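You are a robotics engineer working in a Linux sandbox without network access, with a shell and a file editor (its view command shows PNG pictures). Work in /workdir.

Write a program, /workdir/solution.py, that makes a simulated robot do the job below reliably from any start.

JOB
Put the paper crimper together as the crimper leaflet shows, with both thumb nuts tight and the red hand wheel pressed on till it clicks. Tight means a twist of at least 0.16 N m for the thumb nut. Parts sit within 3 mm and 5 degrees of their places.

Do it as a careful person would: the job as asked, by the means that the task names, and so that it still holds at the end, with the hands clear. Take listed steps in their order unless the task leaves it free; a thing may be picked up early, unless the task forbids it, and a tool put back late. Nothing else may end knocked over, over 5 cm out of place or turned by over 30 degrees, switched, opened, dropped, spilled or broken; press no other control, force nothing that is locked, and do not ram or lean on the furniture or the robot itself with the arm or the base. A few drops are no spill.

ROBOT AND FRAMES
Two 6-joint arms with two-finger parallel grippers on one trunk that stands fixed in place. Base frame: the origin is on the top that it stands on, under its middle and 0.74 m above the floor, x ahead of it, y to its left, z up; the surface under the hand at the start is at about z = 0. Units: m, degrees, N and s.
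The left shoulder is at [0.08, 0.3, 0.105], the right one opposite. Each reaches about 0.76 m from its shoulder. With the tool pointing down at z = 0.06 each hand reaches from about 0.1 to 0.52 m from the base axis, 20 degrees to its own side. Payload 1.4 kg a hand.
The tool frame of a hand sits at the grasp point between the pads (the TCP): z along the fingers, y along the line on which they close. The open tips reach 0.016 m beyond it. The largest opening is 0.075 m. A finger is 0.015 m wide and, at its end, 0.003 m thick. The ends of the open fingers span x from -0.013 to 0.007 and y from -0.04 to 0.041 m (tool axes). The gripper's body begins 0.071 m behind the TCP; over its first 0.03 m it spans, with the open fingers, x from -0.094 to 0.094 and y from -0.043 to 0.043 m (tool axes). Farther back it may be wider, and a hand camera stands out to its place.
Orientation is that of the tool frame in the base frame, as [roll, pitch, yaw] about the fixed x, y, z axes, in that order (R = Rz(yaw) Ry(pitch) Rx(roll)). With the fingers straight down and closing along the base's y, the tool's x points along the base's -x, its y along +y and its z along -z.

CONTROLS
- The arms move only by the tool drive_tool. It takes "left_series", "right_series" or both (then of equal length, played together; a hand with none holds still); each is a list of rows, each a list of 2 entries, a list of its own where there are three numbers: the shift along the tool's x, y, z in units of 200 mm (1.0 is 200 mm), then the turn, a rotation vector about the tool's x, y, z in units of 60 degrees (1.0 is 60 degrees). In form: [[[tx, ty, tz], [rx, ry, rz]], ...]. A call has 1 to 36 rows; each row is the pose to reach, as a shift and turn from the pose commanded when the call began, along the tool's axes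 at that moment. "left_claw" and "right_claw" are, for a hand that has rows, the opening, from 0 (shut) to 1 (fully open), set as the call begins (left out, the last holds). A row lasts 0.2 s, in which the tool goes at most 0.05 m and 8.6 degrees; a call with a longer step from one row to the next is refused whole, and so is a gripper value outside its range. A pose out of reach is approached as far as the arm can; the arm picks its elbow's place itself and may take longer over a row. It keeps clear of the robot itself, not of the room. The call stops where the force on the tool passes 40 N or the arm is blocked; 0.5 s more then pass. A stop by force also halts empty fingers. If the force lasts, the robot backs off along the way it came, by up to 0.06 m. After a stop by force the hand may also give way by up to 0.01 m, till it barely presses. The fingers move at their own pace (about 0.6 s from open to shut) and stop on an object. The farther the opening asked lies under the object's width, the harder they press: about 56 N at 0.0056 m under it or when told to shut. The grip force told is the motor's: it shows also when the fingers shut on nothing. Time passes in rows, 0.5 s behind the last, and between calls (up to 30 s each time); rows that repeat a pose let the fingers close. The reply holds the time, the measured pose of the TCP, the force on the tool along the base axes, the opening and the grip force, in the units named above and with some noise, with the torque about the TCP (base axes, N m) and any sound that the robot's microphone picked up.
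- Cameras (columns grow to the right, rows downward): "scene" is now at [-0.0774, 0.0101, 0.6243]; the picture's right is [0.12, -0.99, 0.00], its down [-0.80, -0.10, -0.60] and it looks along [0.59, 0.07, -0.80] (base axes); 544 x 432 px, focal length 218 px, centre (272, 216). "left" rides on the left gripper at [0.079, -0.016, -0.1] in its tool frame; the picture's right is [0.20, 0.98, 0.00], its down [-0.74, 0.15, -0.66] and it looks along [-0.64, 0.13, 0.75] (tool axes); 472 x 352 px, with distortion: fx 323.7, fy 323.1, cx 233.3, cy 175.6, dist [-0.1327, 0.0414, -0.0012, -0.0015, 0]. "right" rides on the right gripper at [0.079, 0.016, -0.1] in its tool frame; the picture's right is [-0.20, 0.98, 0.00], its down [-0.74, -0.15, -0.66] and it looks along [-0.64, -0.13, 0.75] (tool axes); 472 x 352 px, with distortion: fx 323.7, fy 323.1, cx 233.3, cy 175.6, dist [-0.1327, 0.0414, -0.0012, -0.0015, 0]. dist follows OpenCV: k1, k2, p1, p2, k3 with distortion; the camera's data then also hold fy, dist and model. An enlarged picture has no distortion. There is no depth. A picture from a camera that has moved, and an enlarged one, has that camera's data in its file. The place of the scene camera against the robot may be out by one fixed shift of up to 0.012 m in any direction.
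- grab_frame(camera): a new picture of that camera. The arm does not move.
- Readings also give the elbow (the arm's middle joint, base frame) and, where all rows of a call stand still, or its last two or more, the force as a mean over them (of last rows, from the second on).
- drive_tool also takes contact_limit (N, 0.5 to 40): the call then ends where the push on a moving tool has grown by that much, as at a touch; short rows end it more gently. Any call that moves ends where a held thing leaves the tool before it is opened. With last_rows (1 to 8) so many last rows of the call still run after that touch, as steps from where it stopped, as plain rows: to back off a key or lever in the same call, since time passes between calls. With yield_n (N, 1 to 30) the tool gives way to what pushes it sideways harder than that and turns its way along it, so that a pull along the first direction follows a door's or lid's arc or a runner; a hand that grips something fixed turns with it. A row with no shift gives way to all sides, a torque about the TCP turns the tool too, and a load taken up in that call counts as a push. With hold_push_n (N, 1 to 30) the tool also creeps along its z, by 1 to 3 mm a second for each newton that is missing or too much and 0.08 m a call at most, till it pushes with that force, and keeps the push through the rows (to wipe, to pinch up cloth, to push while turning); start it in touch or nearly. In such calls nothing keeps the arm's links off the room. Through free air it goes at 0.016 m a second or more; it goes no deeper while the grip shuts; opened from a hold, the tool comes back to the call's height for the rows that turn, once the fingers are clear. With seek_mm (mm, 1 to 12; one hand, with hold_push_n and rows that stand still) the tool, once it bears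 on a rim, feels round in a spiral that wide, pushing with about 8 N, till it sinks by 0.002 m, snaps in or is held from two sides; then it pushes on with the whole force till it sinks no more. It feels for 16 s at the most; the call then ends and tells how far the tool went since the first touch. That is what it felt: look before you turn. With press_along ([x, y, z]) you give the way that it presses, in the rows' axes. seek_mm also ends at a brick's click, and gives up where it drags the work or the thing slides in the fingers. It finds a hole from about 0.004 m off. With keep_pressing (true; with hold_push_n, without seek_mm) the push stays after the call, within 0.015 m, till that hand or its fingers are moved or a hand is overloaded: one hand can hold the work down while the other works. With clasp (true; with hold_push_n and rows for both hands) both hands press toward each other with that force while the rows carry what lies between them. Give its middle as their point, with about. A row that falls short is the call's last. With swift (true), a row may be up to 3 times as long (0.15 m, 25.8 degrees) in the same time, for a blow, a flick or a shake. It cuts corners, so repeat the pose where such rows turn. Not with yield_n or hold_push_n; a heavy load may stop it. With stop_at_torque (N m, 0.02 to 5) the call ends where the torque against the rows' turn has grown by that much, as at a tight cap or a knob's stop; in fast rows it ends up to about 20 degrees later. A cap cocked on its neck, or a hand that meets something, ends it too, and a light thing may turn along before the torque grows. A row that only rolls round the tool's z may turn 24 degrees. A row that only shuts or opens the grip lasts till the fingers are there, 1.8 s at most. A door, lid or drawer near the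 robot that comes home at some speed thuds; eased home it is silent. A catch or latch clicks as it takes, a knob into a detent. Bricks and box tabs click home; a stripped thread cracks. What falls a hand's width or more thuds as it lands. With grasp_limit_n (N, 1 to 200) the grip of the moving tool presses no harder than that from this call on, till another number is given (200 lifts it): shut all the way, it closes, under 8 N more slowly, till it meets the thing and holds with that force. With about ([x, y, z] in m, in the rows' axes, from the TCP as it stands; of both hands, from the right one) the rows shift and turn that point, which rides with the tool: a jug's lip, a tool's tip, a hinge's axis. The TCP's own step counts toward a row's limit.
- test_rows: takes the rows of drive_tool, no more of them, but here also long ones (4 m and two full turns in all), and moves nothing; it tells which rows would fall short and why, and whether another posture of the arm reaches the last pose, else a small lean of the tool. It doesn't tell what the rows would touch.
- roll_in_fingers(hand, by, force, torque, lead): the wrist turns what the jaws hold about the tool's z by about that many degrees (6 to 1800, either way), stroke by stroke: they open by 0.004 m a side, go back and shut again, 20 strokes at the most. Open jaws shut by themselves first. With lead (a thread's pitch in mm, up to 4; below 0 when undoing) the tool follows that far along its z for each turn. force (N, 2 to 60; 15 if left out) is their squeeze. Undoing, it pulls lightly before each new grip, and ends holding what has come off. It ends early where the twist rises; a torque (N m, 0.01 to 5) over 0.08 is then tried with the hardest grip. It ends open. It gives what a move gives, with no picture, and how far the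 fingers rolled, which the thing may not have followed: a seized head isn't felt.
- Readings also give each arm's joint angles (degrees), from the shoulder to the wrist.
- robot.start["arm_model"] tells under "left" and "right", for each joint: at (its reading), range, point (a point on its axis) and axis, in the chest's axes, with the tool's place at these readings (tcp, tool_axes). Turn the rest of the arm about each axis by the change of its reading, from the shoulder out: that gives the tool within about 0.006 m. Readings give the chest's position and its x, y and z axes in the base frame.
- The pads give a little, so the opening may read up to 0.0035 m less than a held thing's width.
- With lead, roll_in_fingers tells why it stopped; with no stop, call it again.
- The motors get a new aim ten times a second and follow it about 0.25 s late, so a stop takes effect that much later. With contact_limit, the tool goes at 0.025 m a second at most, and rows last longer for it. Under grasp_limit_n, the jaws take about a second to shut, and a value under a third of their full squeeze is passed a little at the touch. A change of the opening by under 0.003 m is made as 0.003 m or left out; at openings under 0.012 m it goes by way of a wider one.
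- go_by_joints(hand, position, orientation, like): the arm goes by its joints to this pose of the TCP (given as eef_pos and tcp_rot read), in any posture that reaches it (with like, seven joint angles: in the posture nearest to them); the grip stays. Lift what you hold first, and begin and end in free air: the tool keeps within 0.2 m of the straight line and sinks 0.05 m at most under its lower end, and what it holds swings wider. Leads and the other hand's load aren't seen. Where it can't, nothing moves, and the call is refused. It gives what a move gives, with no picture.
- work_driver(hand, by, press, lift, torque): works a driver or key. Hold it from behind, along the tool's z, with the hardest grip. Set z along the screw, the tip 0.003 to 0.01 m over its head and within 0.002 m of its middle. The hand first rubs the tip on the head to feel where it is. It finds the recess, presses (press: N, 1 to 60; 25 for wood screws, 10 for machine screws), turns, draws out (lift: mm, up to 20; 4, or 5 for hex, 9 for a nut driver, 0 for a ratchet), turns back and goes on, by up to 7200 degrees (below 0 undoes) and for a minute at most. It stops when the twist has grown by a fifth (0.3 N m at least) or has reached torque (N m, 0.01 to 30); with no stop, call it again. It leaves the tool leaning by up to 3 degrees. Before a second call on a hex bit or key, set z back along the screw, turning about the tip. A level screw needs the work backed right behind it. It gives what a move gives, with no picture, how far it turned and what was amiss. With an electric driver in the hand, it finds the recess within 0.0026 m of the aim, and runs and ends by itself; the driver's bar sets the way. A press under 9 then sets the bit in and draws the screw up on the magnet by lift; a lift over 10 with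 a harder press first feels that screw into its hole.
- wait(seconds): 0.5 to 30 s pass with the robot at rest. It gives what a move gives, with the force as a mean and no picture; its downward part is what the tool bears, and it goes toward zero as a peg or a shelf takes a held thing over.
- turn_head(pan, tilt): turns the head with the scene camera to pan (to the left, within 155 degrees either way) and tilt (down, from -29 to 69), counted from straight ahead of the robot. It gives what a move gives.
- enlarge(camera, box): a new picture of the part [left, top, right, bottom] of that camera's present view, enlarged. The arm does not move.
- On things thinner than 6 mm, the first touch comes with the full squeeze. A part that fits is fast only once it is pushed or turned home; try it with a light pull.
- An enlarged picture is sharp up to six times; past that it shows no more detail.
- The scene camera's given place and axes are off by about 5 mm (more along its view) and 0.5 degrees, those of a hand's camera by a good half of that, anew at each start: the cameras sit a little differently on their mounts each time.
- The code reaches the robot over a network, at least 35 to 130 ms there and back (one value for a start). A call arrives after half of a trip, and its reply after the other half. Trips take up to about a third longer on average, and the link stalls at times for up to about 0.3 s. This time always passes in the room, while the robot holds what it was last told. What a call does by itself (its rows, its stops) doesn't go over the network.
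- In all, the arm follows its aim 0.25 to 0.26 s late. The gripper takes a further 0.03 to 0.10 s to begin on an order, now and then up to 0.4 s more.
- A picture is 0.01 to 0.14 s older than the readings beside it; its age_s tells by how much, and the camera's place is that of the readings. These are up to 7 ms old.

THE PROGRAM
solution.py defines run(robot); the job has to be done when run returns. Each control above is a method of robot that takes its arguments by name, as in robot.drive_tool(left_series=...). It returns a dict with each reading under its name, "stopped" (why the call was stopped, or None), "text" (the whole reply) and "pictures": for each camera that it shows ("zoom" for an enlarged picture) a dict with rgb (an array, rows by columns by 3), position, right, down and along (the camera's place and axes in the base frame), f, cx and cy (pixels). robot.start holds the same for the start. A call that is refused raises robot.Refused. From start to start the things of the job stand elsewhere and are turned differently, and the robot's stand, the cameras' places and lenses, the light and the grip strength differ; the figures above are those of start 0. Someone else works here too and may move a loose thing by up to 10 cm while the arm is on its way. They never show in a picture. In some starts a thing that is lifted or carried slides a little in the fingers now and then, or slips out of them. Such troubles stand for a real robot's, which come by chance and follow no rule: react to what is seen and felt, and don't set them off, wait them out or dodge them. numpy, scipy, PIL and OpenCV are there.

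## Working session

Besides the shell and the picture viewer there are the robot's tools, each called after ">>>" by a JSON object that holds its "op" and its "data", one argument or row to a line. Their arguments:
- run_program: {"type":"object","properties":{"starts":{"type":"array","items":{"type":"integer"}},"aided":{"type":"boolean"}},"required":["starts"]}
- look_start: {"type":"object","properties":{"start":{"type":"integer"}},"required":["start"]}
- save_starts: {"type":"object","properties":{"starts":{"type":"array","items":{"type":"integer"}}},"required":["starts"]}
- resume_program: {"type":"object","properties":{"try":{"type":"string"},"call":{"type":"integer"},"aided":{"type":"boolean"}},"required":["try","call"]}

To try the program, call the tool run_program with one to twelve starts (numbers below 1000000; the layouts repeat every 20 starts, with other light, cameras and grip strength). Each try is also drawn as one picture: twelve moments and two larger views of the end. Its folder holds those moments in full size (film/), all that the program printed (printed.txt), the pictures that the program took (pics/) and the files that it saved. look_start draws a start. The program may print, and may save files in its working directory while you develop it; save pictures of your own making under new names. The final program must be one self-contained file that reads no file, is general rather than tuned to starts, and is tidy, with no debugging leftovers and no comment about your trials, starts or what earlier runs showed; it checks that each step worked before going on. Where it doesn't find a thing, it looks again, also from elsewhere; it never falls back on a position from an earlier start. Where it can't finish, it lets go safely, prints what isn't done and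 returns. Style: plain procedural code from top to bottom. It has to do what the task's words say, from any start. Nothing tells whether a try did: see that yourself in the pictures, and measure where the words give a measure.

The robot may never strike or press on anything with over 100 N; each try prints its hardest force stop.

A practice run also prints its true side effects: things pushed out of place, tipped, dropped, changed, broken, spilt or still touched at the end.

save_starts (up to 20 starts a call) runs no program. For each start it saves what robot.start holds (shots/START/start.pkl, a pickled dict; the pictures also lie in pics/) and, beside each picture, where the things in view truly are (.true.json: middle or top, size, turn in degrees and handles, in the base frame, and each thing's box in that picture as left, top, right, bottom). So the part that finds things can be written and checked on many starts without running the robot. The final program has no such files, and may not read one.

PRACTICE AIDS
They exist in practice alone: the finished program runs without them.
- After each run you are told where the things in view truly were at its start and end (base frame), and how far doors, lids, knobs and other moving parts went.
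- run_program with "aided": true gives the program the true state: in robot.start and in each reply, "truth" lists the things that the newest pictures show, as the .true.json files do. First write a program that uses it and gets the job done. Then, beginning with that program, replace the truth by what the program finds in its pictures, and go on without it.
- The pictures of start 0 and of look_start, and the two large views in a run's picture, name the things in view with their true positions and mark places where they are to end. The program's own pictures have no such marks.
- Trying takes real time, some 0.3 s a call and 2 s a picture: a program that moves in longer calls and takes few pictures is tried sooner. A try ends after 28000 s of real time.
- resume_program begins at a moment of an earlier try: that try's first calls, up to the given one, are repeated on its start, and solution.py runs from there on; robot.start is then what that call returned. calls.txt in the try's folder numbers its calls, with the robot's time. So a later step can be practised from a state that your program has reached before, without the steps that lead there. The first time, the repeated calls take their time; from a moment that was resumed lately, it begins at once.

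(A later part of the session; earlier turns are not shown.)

```bash
cd /workdir; wc -l src/*.py; cat src/75_fasten.py; cat mk.sh; cat tools/s.sh
```

```text
   97 src/10_geom.py
  164 src/20_shapes.py
   67 src/25_parts.py
  190 src/30_see.py
   62 src/40_kin.py
  217 src/50_arm.py
  111 src/55_look.py
  175 src/60_find.py
  240 src/65_plan.py
  264 src/70_handle.py
  117 src/75_fasten.py
  152 src/80_job.py
 1856 total


# ---------------------------------------------------------------- screwing a nut down

THREAD, NUT_WIDTH = 1.0 * MM, 26 * MM
FREE_LAG, TIGHT = 0.9, 3.5


def on_nut(cell, step, hold, height, by):
    """The tool's pose on the nut at this height before its seat, turned by so many degrees about the stud."""
    return seat_of(cell, step, height) @ pose(axes=turn(Z, by)) @ hold


def stroke_ends(cell, arm, step, hold, opening):
    """How far the hand can turn about the stud each way."""
    things, ends = obstacles(cell, step.part), []
    for way in (1, -1):
        free = 0
        for by in way * np.arange(5, 91, 5):
            T = on_nut(cell, step, hold, 0, by)
            slack = min(leeway(arm.chain, readings_for(arm, shifted(T, rise * Z))) for rise in (0, step.stop))
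            if slack < 6 or hand_clearance(arm, T, opening, things) < MM:
                break
            free = by
        ends.append(free)
    return ends


def grips_nut(arm):
    return abs(arm.opening - NUT_WIDTH) < 5 * MM


def turn_of(cell, arm, step, hold):
    return own_gap(seat_of(cell, step), arm.tool.pose @ inverse(hold))[5] / DEG


def twist(cell, arm, step, hold, height, to, pace, **options):
    """Turns the hand about the stud, pace degrees a row; returns by how many degrees it ends short of a clockwise turn."""
    start = turn_of(cell, arm, step, hold)
    turns = np.linspace(start, to, int(abs(to - start) / pace) + 2)[1:]
    path = [readings_for(arm, on_nut(cell, step, hold, height, by)) for by in turns]
    follow(cell, arm, [within_limits(arm, q) for q in path if q is not None], swift=pace > 8, **options)
    return turn_of(cell, arm, step, hold) - to


def stroke(cell, arm, step, hold, height, end, strain):
    """Grips the nut and turns it: in one go, or near the plate and under strain in short pieces. Returns the new strain.

    The strain sums up how much more the hand lags than it does in a free turn; each degree of lag stands for 0.15 N m.
    """
    free = height > 0.3 * MM and strain < 0.5
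    grip = dict(pause=6, grasp_limit_n=35 if free else 200, **claw(arm, 0))
    if free:
        sink = 2 * MM if height > step.stop - 0.5 * MM else 0.3 * MM
        return np.clip(twist(cell, arm, step, hold, height - sink, end, 12, stop_at_torque=0.3, **grip) - FREE_LAG, 0, 1)
    for to in np.arange(turn_of(cell, arm, step, hold) - 12, end, -12):
        lag, grip = twist(cell, arm, step, hold, height - 0.3 * MM, to, 6, **grip), {}
        if not grips_nut(arm):
            break
        strain = max(strain + min(lag - FREE_LAG, 1.5), 0)
        if strain > TIGHT:
            break
    return strain


def screw(cell, way, step):
    """Turns the nut down its stud stroke by stroke till it is tight on the plate; tells whether it is."""
    arm, nut, hold, opening = way.arm, way.part, way.grip.pose, way.put.opening
    top, bottom = stroke_ends(cell, arm, step, hold, opening)
    height, unseen, strain = height_of(cell, step, nut), 0, 0
    for _ in range(int(4000 / max(top - bottom, 60))):
        start, arm.touching = turn_of(cell, arm, step, hold), True
        strain = stroke(cell, arm, step, hold, height, bottom + 6, strain)
        end, gripped = turn_of(cell, arm, step, hold), grips_nut(arm)
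        height, unseen = max(height - THREAD * (start - end) / 360, 0), unseen + start - end
        release(arm)
        arm.touching = False
        twist(cell, arm, step, hold, height, end if strain > TIGHT else top, 18, pause=3, **claw(arm, opening))
        if strain > TIGHT or unseen > 500 or not gripped:
            nut.frame.pose = seat_of(cell, step, height)
            if look_at(cell, arm, nut):
                height, unseen = height_of(cell, step, nut), 0
            elif not gripped:
                return False
        if strain > TIGHT and height < 1.5 * MM:
            return height > -3 * MM
        if strain > TIGHT or not gripped:
            strain = 1
    return False


# ---------------------------------------------------------------- pressing the wheel on

def brace(cell, arm):
    """Sets the fingertips against the outside of the left post; tells whether they got there."""
    goal = cell.stand.pose @ pose(np.array([0, 62, 58]) * MM, hand_axes(-90, 55)) @ pose(np.array([5.8, 0, -16]) * MM)
    if not travel(cell, arm, shifted(goal, 0.022 * cell.stand.pose[:3, 1]), **claw(arm, 24 * MM)):
        return False
    locate_hand(cell, arm)
    arm.touching = True
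    return slide(cell, arm, goal)


def press(cell, arm):
    """Presses the wheel on ever harder, with the other hand against the stand, till a click is heard."""
    along, other = cell.stand.pose[:3, 1], other_arm(cell, arm)
    braced = brace(cell, other)
    for force in (14, 20, 26, 31, 35) if braced else (14, 18):
        if braced:
            lean(cell, other, -max(8, force - 13) * along)
        if not lean(cell, arm, force * along) or cell.clicked:
            break
    for one, force in ((arm, 10), (other, 0), (arm, 0)):
        lean(cell, one, force * along)
    withdraw(cell, other, 0.025 * along)
    park(cell, other)
    return cell.clicked
#!/bin/bash
cd /workdir; if [ -z "$1" ]; then cat src/*.py > solution.py; else cat src/*.py exp/dbg.py exp/$1.py > solution.py; fi; python3 -m py_compile solution.py && python3 -m pyflakes solution.py 2>/dev/null | head
#!/bin/bash
# summary of runs: tools/s.sh 026
for d in /workdir/runs/$1*; do echo "## $(basename $d): $(grep '^>>>' $d/log.txt | awk '{printf "%s ", ($(NF-3)=="True"?"":"FAIL") $(NF-2)}')"; grep -E 'False|FAIL|NONE|stage|^   !|hunt' $d/log.txt | grep -vE 'torque grew|^> hunt c[0-9]+ None cpu0' | cut -c1-${2:-150} | head -${3:-12}; done
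```

```bash
cd /workdir; cat src/10_geom.py src/20_shapes.py src/25_parts.py src/30_see.py
```

```text
from contextlib import suppress
from itertools import dropwhile, product
from types import SimpleNamespace as Record

import cv2
import numpy as np
from scipy.spatial import ConvexHull
from scipy.spatial.transform import Rotation

MM = 0.001
DEG = np.pi / 180
X, Y, Z = np.eye(3)


# ---------------------------------------------------------------- poses, as 4 x 4 matrices

def pose(place=(0, 0, 0), axes=np.eye(3)):
    T = np.eye(4)
    T[:3, :3], T[:3, 3] = axes, place
    return T


def unit(v):
    return np.asarray(v, float) / np.maximum(np.linalg.norm(v, axis=-1, keepdims=True), 1e-12)


def spin(vector):
    return cv2.Rodrigues(np.asarray(vector, float))[0]


def turn(axis, degrees):
    return spin(degrees * DEG * unit(axis))


def rotvec(axes):
    return Rotation.from_matrix(axes).as_rotvec()


def angle(a, b):
    return np.arccos(np.clip(unit(a) @ unit(b), -1, 1)) / DEG


def inverse(T):
    return pose(-T[:3, :3].T @ T[:3, 3], T[:3, :3].T)


def carry(T, points):
    return np.asarray(points) @ T[:3, :3].T + T[:3, 3]


def shifted(T, by):
    return pose(T[:3, 3] + by, T[:3, :3])


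def gap(A, B):
    """Shift and turn, along the outer frame's axes, that lead from pose A to pose B."""
    return np.r_[B[:3, 3] - A[:3, 3], rotvec(B[:3, :3] @ A[:3, :3].T)]


def is_close(A, B, shift, tilt):
    """Whether two poses are within so many mm and degrees of each other."""
    step = gap(A, B)
    return np.linalg.norm(step[:3]) < shift * MM and np.linalg.norm(step[3:]) < tilt * DEG


def stepped(T, step):
    return pose(T[:3, 3] + step[:3], spin(step[3:]) @ T[:3, :3])


def own_gap(A, B):
    """The same, along A's own axes."""
    return gap(np.eye(4), inverse(A) @ B)


def own_step(T, step):
    return T @ pose(step[:3], spin(step[3:]))


def plane_grid(xs, ys, z):
    return np.stack(np.meshgrid(xs, ys, z, indexing="ij"), -1)[:, :, 0]


def on_ray(eye, point, height):
    return eye + (point - eye) * (height - eye[2]) / (point[..., 2:] - eye[2])


def frame(T, parent=None):
    """A pose that pictures can correct, possibly riding on another one."""
    return Record(pose=T, parent=parent)


def world(node):
    return node.pose if node.parent is None else world(node.parent) @ node.pose


def rides_on(node, other):
    return node is not None and (node is other or rides_on(node.parent, other))


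# ---------------------------------------------------------------- shapes made of convex solids (sizes in mm)

TEAL, GREEN, WARM, PALE, BRASS, RED, DARK = range(7)


def ring(radius, x=0.0, y=0.0, sides=32):
    a = np.arange(sides) * 2 * np.pi / sides
    return np.c_[x + radius * np.cos(a), y + radius * np.sin(a)]


def prism(outline, low, high):
    return np.array([[x, y, z] for z in (low, high) for x, y in outline]) * MM


def box(x0, x1, y0, y1, low, high):
    return prism([(x0, y0), (x1, y0), (x1, y1), (x0, y1)], low, high)


def axle(radius, y0, y1):
    return prism(ring(radius), y0, y1)[:, [0, 2, 1]]


def hole(radius, x, y, z):
    """Edge points of a hole's rim in a level face at height z, which looks away from z = 0."""
    out = np.c_[ring(1, sides=24), np.zeros(24)]
    normal = np.sign(z) * Z - 0.02 * out
    return np.c_[(np.array([x, y, z]) + radius * out) * MM, np.cross(Z, out), normal, normal, -out]


def lobed(y):
    """Edge points of the hand wheel's wavy rim at y."""
    a = np.arange(128) * 2 * np.pi / 128
    places = (19.5 - 0.8 * np.cos(16 * a))[:, None] * np.c_[np.cos(a), 0 * a, np.sin(a)] + y * Y
    along = unit(np.roll(places, -1, 0) - np.roll(places, 1, 0))
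    face, side = np.tile(np.sign(y) * Y, (128, 1)), np.cross(Y, along)
    return np.c_[places * MM, along, face, side, unit(face + side)]


def edges_of(corners, spacing):
    """Points on a solid's edges: place, direction, the two faces' normals and the way out."""
    hull, rows = ConvexHull(corners), []
    for i, (face, others) in enumerate(zip(hull.simplices, hull.neighbors)):
        for k, j in enumerate(others):
            n1, n2 = hull.equations[i, :3], hull.equations[j, :3]
            if j > i and n1 @ n2 < 0.9999:
                a, b = corners[np.delete(face, k)]
                count = max(1, int(np.linalg.norm(b - a) / spacing))
                places = a + np.outer(np.arange(count) + 0.5, b - a) / count
                rows.append(np.c_[places, np.tile(np.r_[unit(b - a), n1, n2, unit(n1 + n2)], (count, 1))])
    return np.vstack(rows)


def shape(tint, solids, spacing, holes=(), sheen=0.0, graze=0.0):
    """The solids' planes, bounding balls and free edge points.

    Sheen is how readily it mirrors other colours; graze is the sine of the angle below which its faces mirror alone.
    """
    planes = [np.unique(ConvexHull(s).equations.round(8), axis=0) for s in solids]
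    edges = list(holes)
    for i, solid in enumerate(solids):
        e = edges_of(solid, spacing * MM)
        for p in planes[:i] + planes[i + 1:]:
            e = e[(e[:, :3] @ p[:, :3].T + p[:, 3]).max(1) > 1e-5]
        edges.append(e)
    balls = [(s.mean(0), np.linalg.norm(s - s.mean(0), axis=1).max()) for s in solids]
    edges, corners = np.vstack(edges), np.vstack(solids)
    probes = np.vstack([corners, edges[:, :3]])
    probes = probes[np.unique((probes / (3 * MM)).round(), axis=0, return_index=True)[1]]
    return Record(tint=tint, sheen=sheen, graze=graze, planes=planes, balls=balls, edges=edges, corners=corners, probes=probes)


def hidden(points, eye, things):
    """Which of the points the things hide from the eye."""
    out = np.zeros(len(points), bool)
    for form, node in things:
        T = world(node)
        start, rays = carry(inverse(T), eye), (points - eye) @ T[:3, :3]
        ways = unit(rays)
        for p, (middle, radius) in zip(form.planes, form.balls):
            near = ((middle - start) ** 2).sum() - (ways @ (middle - start)) ** 2 < radius ** 2
            if near.any():
                height, rate = p[:, :3] @ start + p[:, 3] + 1e-4, rays[near] @ p[:, :3].T
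                t = -height / np.where(np.abs(rate) < 1e-12, 1e-12, rate)
                enter, leave = np.where(rate < 0, t, 0).max(1), np.where(rate >= 0, t, 1).min(1)
                out[near] |= np.maximum(enter, 0) < np.minimum(leave, 1)
    return out


def depth_outside(points, things):
    """How far each point lies outside the nearest solid; below zero inside."""
    out = np.full(len(points), 1.0)
    for form, node in things:
        local = carry(inverse(world(node)), points)
        for p, (middle, radius) in zip(form.planes, form.balls):
            near = ((local - middle) ** 2).sum(1) < (radius + 0.03) ** 2
            if near.any():
                out[near] = np.minimum(out[near], (local[near] @ p[:, :3].T + p[:, 3]).max(1))
    return out


def distance(movers, things):
    """The least gap between two sets of things."""
    points = [np.vstack([carry(world(node), form.probes) for form, node in group]) for group in (movers, things)]
    return min(depth_outside(points[0], things).min(), depth_outside(points[1], movers).min())


# ---------------------------------------------------------------- the crimper, about the stand's middle on the table

SIDES = (1, -1)
MAT_TOP, POST_TOP, STUD_TOP = 10, 93, 117.7
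STAND = shape(TEAL, [box(-40, 40, -85, 85, MAT_TOP, 22)]
              + [box(x0, x1, 55 * s - 7, 55 * s + 7, 22, top) for s in SIDES
                 for x0, x1, top in ((-23, -5.5, POST_TOP), (-5.5, 5.5, 40), (5.5, 23, POST_TOP))], 2.5)
STUDS = shape(WARM, [prism(ring(3, 17 * s, 55 * s, 16), POST_TOP, STUD_TOP) for s in SIDES], 2)
MAT = shape(GREEN, [box(-93, 156.5, -285, 285, MAT_TOP - 0.5, MAT_TOP)], 8)
RAILS = shape(WARM, [box(-93, 156.5, 273.8 * s, 285 * s, MAT_TOP, 27) for s in SIDES], 10)
PEGS = shape(WARM, [box(x - 7, x + 7, y - 6, y + 6, MAT_TOP, 26.5) for x in (-50, -22) for y in (-146, -212)], 4)
RISERS = shape(WARM, [box(38, 78, y - 5, y + 5, MAT_TOP, 20) for y in (-146, -226)], 4)
CHOCKS = shape(WARM, [box(x + 13 * a - 3, x + 13 * a + 3, y + 36 * b - 4, y + 36 * b + 4, MAT_TOP, 15)
                      for x, y in ((22, 196), (-40, 200)) for a in SIDES for b in SIDES]
               + [box(x - 3, x + 3, 178, 194, MAT_TOP, 16) for x in (83, 115)], 10)
BOARD = shape(WARM, [box(-93, 156.5, -285, 285, 0, MAT_TOP - 0.5)], 100)
TABLE = shape(WARM, [box(-600, 600, -900, 900, -30, 0)], 1000)
LEAFLET = shape(PALE, [np.array([(x, y, z) for x, z in ((170, 0), (310, 265), (370, 0)) for y in (-300, 300)]) * MM], 30)

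ROLLER = [axle(14.4, -47, 47), axle(5, 47, 61)]
IDLER = shape(PALE, ROLLER + [axle(5, -61, -47)], 2, sheen=0.4)
DRIVER = shape(PALE, ROLLER + [axle(5, -63, -47), axle(8, -67, -63), axle(3.8, -81, -67)], 2, sheen=0.4)
BLOCK = shape(BRASS, [box(-23, 23, -7, 7, -5, 5), box(-5, 5, -6, 6, -20, -5)], 1.2,
              [hole(3.5, x, 0, z) for x in (-17, 17) for z in (-5, 5)], sheen=0.2, graze=0.33)
PLATE = shape(PALE, [prism(np.vstack([ring(4, 21 * a, 62 * b, 16) for a in SIDES for b in SIDES]), -3, 3)], 2,
              [hole(3.5, 17 * s, 55 * s, z) for s in SIDES for z in (-3, 3)])
NUT = shape(DARK, [prism(ring(12.8, sides=48), -4, 7), prism(ring(6), -7, -4)], 1.5, [hole(3.2, 0, 0, 7)], sheen=0.3)
WHEEL = shape(RED, [np.vstack([lobed(y)[4::8, :3] for y in (-10, 10)])], 1.5, graze=0.33)
WHEEL.edges = np.vstack([WHEEL.edges[np.abs(WHEEL.edges[:, 4]) > 0.9], lobed(-10), lobed(10)])


# ---------------------------------------------------------------- the hand, about the TCP

def finger(side):
    """One finger beside its pad's plane, from cross sections: z, x of back and front, inner y, outer y of both."""
    cuts = [(16, -5.8, 5.1, 0, 2.9, 2.9), (3.8, -17, 5.3, 0, 5.1, 0.5), (-9.7, -28.3, 5.1, 0.6, 7.3, 1),
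            (-55.4, -69.9, 5.7, 3.6, 25.9, 15)]
    layers = [[(front, inner, z), (front, a, z), (back, inner, z), (back, b, z)] for z, back, front, inner, a, b in cuts]
    return shape(DARK, [np.array(low + high) * [1, side, 1] * MM for low, high in zip(layers, layers[1:])], 1.5)


def knuckle(side):
    wedge = [(x, y * side, z) for x, z in ((6, -55), (-50, -36), (-94, -53), (-94, -80), (6, -80))
             for y in (2, 27 if z < -50 else 14)]
    return shape(DARK, [np.array(wedge) * MM], 8)


FINGERS = [finger(s) for s in SIDES]
KNUCKLES = [knuckle(s) for s in SIDES]
PALMS = {s: shape(DARK, [box(-94, 6, -45, 45, -101, -69), prism(ring(33, -44, 0, 8), -205, -101),
                         prism([(-15, -3 * s - 8), (-15, -3 * s + 8), (66, -16 * s - 8), (66, -16 * s + 8)], -117, -103)], 10)
         for s in SIDES}
LENS = shape(DARK, [box(-14, 14, -14, 14, -26, 1.5)], 8)
TRUNK = shape(DARK, [box(-50, 66, -300, 300, 0, 100), prism(ring(28, sides=8), 100, 600)]
              + [prism(ring(75, 60, 300 * s, 12), 0, 160) for s in SIDES], 30)
LINK = shape(DARK, [prism(ring(50, sides=8), -45, 305)], 100)


# ---------------------------------------------------------------- the parts and the leaflet's steps

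def hand_axes(heading, pitch):
    """Fingers down and the camera looking toward the heading; pitch leans the fingers that way."""
    return turn(Z, heading) @ turn(Y, 180 - pitch)


def grips(heading, width, reaches, floor, cost=0.0, aside=0):
    """Tool poses on a part: the tips reach past its middle, or a point aside along its y, but not below the floor (mm)."""
    out = []
    for pitch in range(-180, 180, 5):
        axes = hand_axes(heading, pitch)
        for k, reach in enumerate(reaches):
            tip = reach * axes[:, 2] + aside * Y
            tip[2] = max(tip[2], floor + 5.5 * abs(np.sin(pitch * DEG)))
            out.append(Record(pose=pose((tip - 16 * axes[:, 2]) * MM, axes), width=width * MM, cost=cost + k))
    return out


def make_part(name, form, holds, rests=(), twins=(), round_about=np.zeros(3), tilts=()):
    """Rests are the further ways in which it can lie, first on its side; twins are the turns that leave it the same.

    Set down at one of the tilts, it still rights itself.
    """
    node = frame(np.eye(4))
    return Record(name=name, form=form, frame=node, thing=(form, node), grips=holds, round_about=round_about,
                  rests=[np.eye(3), *rests], twins=np.array([pose(axes=R) for R in (np.eye(3), *twins)]),
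                  tilts=(0, *tilts), radius=np.linalg.norm(form.corners, axis=1).max(), known=False, placed=False)


def make_parts():
    half_turn, over = [turn(Z, 180)], [turn(X, 90), turn(X, 180)]
    lobes, knurls = [turn(Y, 22.5 * k) for k in range(1, 16)], [turn(Z, 15 * k) for k in range(1, 24)]
    roller = grips(90, 27, (8, 4), -8) + grips(-90, 27, (8, 4), -8)
    block = grips(0, 14, (5, 2), -4.2) + grips(90, 46, (5, 3, 1, -1), -4.2, cost=2)
    plate = [grip for aside in (0, 30, -30) for grip in grips(90, 50, (6, 1.5), -6, abs(aside) / 5, aside)]
    wheel = grips(90, 39, (8, 5), -8) + grips(-90, 39, (8, 5), -8)
    return ([make_part("driving roller", DRIVER, roller, round_about=Y),
             make_part("idler roller", IDLER, roller, twins=half_turn, round_about=Y),
             make_part("bridge plate", PLATE, plate, twins=half_turn),
             make_part("hand wheel", WHEEL, wheel, [turn(X, -90), turn(X, 90), turn(Y, 11)], lobes, Y, (14, -14))]
            + [make_part("pressure block", BLOCK, block, over + [turn(Y, 38)], half_turn, tilts=(7, -7)) for _ in SIDES]
            + [make_part("thumb nut", NUT, grips(0, 26, (4, 2), -4), over, knurls, Z, (14, -14)) for _ in SIDES])


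def step_of(label, name, seat, key, entry, pitches, shift, tilt, stop=0, way=-Z):
    """A part goes along the way to its seat. Over the last mm, the entry, it fits closely, first at the key point.

    It slides as far as the stop; the rest takes a thread or a press. The pitches are the hand's least, best and
    greatest one there; shift and tilt tell how well the part must be in line.
    """
    return Record(label=label, name=name, seat=np.array(seat) * MM, key=np.array(key) * MM, entry=entry * MM, stop=stop * MM, way=way,
                  pitches=pitches, tolerance=spread(shift, tilt), twin=np.eye(4), part=None, tries=0)


def make_steps():
    posts, close = [("left", 1), ("right", -1)], (0.35, 0.35, 2)
    return ([step_of(name, name, (0, 0, z), (0, 0, 0), 105.5 - z, (0, 25, 45), (0.9, 0.45, 2), (0.9, 30, 0.8))
             for name, z in (("driving roller", 45.6), ("idler roller", 72.6))]
            + [step_of(side + " pressure block", "pressure block", (0, 55 * s, 98.7), (17 * s, 0, -5), STUD_TOP - 93.7,
                       (-50, 12, 64), close, (2, 1.5, 1.5)) for side, s in posts]
            + [step_of("bridge plate", "bridge plate", (0, 0, 107), (0, 0, -3), STUD_TOP - 104, (0, 20, 45), close, (0.8, 1.5, 0.3))]
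            + [step_of(side + " thumb nut", "thumb nut", (17 * s, 55 * s, 117), (0, 0, -7), STUD_TOP - 110,
                       (15, 18, 25), close, (1.5, 1.5, 30), 6) for side, s in posts]
            + [step_of("hand wheel", "hand wheel", (0, -77, 45.6), (0, 10, 0), 14, (35, 55, 65), (0.35, 2, 0.35), (1.2, 30, 1.2), 3, Y)])


# ---------------------------------------------------------------- pictures and fitting shapes to them

CONTRAST = np.array([[0.58, 0.58, 0.58], [1.4, -1.4, 0], [0.8, 0.8, -1.6]], np.float32)


def ramp(x, low, high):
    return np.clip((x - low) / (high - low), 0, 1)


def camera_pose(picture):
    u, _, v = np.linalg.svd(np.c_[picture["right"], picture["down"], picture["along"]])
    return pose(picture["position"], u @ v)


def make_view(picture, node, mat_colour, robot=()):
    """A picture made ready for fitting; robot lists the robot's own shapes that may stand in its way."""
    rgb = cv2.GaussianBlur(picture["rgb"].astype(np.float32), (0, 0), 0.8)
    logs = np.log(rgb + 6)
    chroma = np.dstack([logs[..., 0] - logs[..., 1], logs[..., 2] - logs[..., 1], logs.mean(2)])
    view = Record(rgb=rgb, chroma=chroma, frame=node, f=picture["f"], size=np.array(rgb.shape[1::-1]), robot=list(robot),
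                  centre=np.array([picture["cx"], picture["cy"]], float))
    sort_colours(view, mat_colour)
    return view


def sort_colours(view, mat_colour):
    """Maps of how much each pixel looks like each material, judged against the cutting mat's colour."""
    red, blue, light = np.moveaxis(view.chroma - np.float32(mat_colour), 2, 0)
    warm, teal = ramp(red, 0.07, 0.14), ramp(-red, 0.1, 0.24)
    brass = warm * ramp(-blue - 0.6 * red, 0.1, 0.24)
    crimson = ramp(red + 0.5 * blue, 0.5, 0.68)
    dark = np.maximum(warm * ramp(-light, 0.15, 0.5), 0.5 * (1 - teal) * ramp(-light, 0.7, 1)) * (1 - brass) * (1 - crimson)
    pale = warm * ramp(blue - 0.3 * red, -0.22, -0.14) * ramp(light, -0.5, -0.2) * (1 - crimson)
    view.tints = [teal, (1 - warm) * (1 - teal), warm, pale, brass, crimson, dark]


def pixels(view, points):
    """Where points, given in the camera's frame, appear."""
    return view.centre + view.f * points[..., :2] / np.maximum(points[..., 2:], 1e-3)


def project(view, points):
    return pixels(view, carry(inverse(world(view.frame)), points))


def in_view(view, uv, margin=0):
    return ((uv > margin) & (uv < view.size - margin)).all(-1)


def sample(image, uv, smooth=cv2.INTER_LINEAR):
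    uv = (uv - 0.5).astype(np.float32)
    return cv2.remap(image, uv[..., 0], uv[..., 1], smooth, borderMode=cv2.BORDER_REPLICATE)


def outline(view, thing, others):
    """The thing's visible edge points: in space, in the picture, their outward normals, and which are on its rim."""
    form, node = thing
    camera = world(view.frame)
    T = inverse(camera) @ world(node)
    p = carry(T, form.edges[:, :3])
    along, n1, n2, out = (form.edges[:, k:k + 3] @ T[:3, :3].T for k in (3, 6, 9, 12))
    facing, bend = -(np.stack([n1, n2]) * unit(p)).sum(2), (n1 * n2).sum(1)
    front1, front2 = facing > 0
    uv = pixels(view, p)
    keep = np.where((bend < 0.9) | (bend > 0.9999), facing.max(0) > form.graze, front1 != front2)
    keep &= (p[:, 2] > 0.02) & in_view(view, uv, 4) & (np.abs((unit(p) * along).sum(1)) < 0.97)
    p, along, out, uv, rim = p[keep], along[keep], out[keep], uv[keep], (front1 != front2)[keep]
    across = unit(np.cross(p, along))
    across *= np.where((across * out).sum(1) < 0, -1, 1)[:, None]
    step = across * p[:, 2:] * 3 / view.f
    eye, others = camera[:3, 3], [other for other in others + view.robot if other[0] is not form or other[1] is not node]
    covered = hidden(carry(camera, np.vstack([p - step, p + step]) * 0.985), eye, others).reshape(2, -1).any(0)
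    keep = ~covered & ~hidden(carry(camera, p), eye, [thing])
    rim &= ~hidden(carry(camera, 3 * (p + step)), eye, [thing])
    return Record(view=view, thing=thing, points=p[keep], uv=uv[keep], normal=unit(across[keep, :2]), rim=rim[keep])


def picture_motion(line, nodes):
    """How the outline's points move in the picture as each frame steps along and about its own axes."""
    view, p = line.view, line.points
    to_camera = inverse(world(view.frame))
    rates = np.zeros((len(p), 3, 6 * len(nodes)))
    for k, node in enumerate(nodes):
        sign = rides_on(line.thing[1], node) - rides_on(view.frame, node)
        T = to_camera @ world(node)
        for i in range(3):
            rates[:, :, 6 * k + i] = sign * T[:3, i]
            rates[:, :, 6 * k + 3 + i] = sign * np.cross(T[:3, i], p - T[:3, 3])
    depth = p[:, 2, None, None]
    return view.f * (rates[:, :2] - p[:, :2, None] / depth * rates[:, 2:]) / depth


def edge_peaks(line, reach):
    """Along each normal, the places of colour steps and how well each suits the thing."""
    s = np.arange(-reach - 3, reach + 3.01, 0.5)
    across = line.uv[:, None] + s[None, :, None] * line.normal[:, None]
    sideways = 1.3 * line.normal[:, None, ::-1] * [1, -1]
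    colour = sum(sample(line.view.rgb, across + k * sideways, cv2.INTER_CUBIC) for k in (-1, 0, 1)) / 3
    tint = np.maximum(sample(line.view.tints[line.thing[0].tint], across), line.thing[0].sheen)
    step = np.linalg.norm((colour[:, 6:-4] - colour[:, 4:-6]) @ CONTRAST.T, axis=2)
    a, b, c = step[:, :-2], step[:, 1:-1], step[:, 2:]
    places = s[6:-6] + 0.5 * np.clip(0.5 * (a - c) / np.minimum(a - 2 * b + c, -1e-6), -1, 1)
    strength = np.minimum(b / (colour[:, 6:-6].mean(2) + 25) / 0.12, 1)
    inside, outside = np.maximum(tint[:, :-12], tint[:, 2:-10]), np.minimum(tint[:, 12:], tint[:, 10:-2])
    worth = ((b >= a) & (b > c)) * strength * inside * (1 - 0.6 * outside * line.rim[:, None])
    best = np.argsort(-worth * (1 - 0.3 * np.abs(places) / reach), axis=1)[:, :4]
    return np.take_along_axis(places, best, 1), np.take_along_axis(worth, best, 1)


def spread(shift, tilt):
    """Standard deviations of a frame along (mm) and about (degrees) its own axes."""
    return np.r_[np.broadcast_to(shift, 3) * MM, np.broadcast_to(tilt, 3) * DEG]


def sliding(shift, yaw):
    """The spread of a thing that stays flat on the table."""
    return spread((shift, shift, 0.01), (0.01, 0.01, yaw))


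def rough_fit(views, things, others, free):
    """Random search for the poses of the free frames at which the outlines lie on their materials' borders."""
    nodes, scale = [node for node, _ in free], np.concatenate([sd for _, sd in free])
    random = np.random.default_rng(0)
    mean, cover = np.zeros(len(scale)), np.eye(len(scale))
    lines = [outline(view, thing, others) for view in views for thing in things]
    probes = []
    for line in lines:
        k = np.flatnonzero(line.rim)
        k = k[::len(k) // 150 + 1]
        if len(k):
            probes.append((line, k, picture_motion(line, nodes)[k] * scale))
    for count in (4000, 1500, 1000, 700, 500, 500) if probes else ():
        tries = random.multivariate_normal(mean, cover, count)
        score = -0.3 * (tries ** 2).sum(1)
        for line, k, rates in probes:
            uv = line.uv[k] + np.einsum("nij,tj->tni", rates, tries)
            width = np.clip(0.4 * uv.std(0).mean(), 2.5, 0.004 * line.view.f / line.points[:, 2].mean() + 2)
            tint = cv2.GaussianBlur(line.view.tints[line.thing[0].tint], (0, 0), width / 2)
            contrast = sample(tint, uv - width * line.normal[k]) - sample(tint, uv + width * line.normal[k])
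            score += (contrast * in_view(line.view, uv)).sum(1)
        order = np.argsort(-score)[:60]
        weights = 0.93 ** np.arange(60)
        mean, cover = weights @ tries[order] / weights.sum(), 1.3 * np.cov(tries[order].T, aweights=weights) + 0.1 * cover
    for node, step in zip(nodes, (mean * scale).reshape(-1, 6)):
        node.pose = own_step(node.pose, step)


def fit(views, things, others, free, rough=False, rounds=(9, 5, 3), coarse=None):
    """Corrects the free frames, given as (frame, spread), till the things' edges lie on those in the views.

    The first round uses the coarse views alone, if any are named. Returns the covariance that is left.
    """
    nodes, stiffness = [node for node, _ in free], 1 / np.concatenate([sd for _, sd in free]) ** 2
    before, normal = [node.pose for node in nodes], np.diag(stiffness)
    if rough:
        rough_fit(views, things, others, free)
    for reach in rounds:
        used = coarse if coarse and reach == rounds[0] else views
        lines = [outline(view, thing, others) for view in used for thing in things]
        lines = [line for line in lines if len(line.uv)]
        if not lines:
            break
        places, worth = (np.vstack(x) for x in zip(*(edge_peaks(line, reach) for line in lines)))
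        rates = np.vstack([np.einsum("ni,nij->nj", line.normal, picture_motion(line, nodes)) for line in lines])
        noise = np.concatenate([0.8 + 0.4 * MM * line.view.f / line.points[:, 2] for line in lines])
        moved = np.concatenate([own_gap(T, node.pose) for T, node in zip(before, nodes)])
        step = np.zeros(len(moved))
        for width in np.geomspace(reach / 2, max(reach / 6, 0.8), 7):
            likely = worth * np.exp(-0.5 * ((places - (rates @ step)[:, None]) / width) ** 2)
            total = likely.sum(1) + 1e-9
            weight = total / (total + 0.3) / noise ** 2
            target = (likely * places).sum(1) / total
            normal = rates.T @ (rates * weight[:, None]) + np.diag(stiffness)
            step = np.linalg.solve(normal, rates.T @ (weight * target) - stiffness * moved)
        for node, part in zip(nodes, step.reshape(-1, 6)):
            node.pose = own_step(node.pose, part)
    return np.linalg.inv(normal)


def support(views, things, others):
    """The share of the things' edges that the views bear out, and the number of edge points in sight."""
    found = []
    for line in (outline(view, thing, others) for view in views for thing in things):
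        if len(line.uv):
            slack = 1.2 + 0.5 * MM * line.view.f / line.points[:, 2:]
            places, worth = edge_peaks(line, 5)
            found += list(np.minimum((worth * (np.abs(places) < slack)).max(1) / 0.35, 1))
    return (np.mean(found) if found else 0.0), len(found)
```

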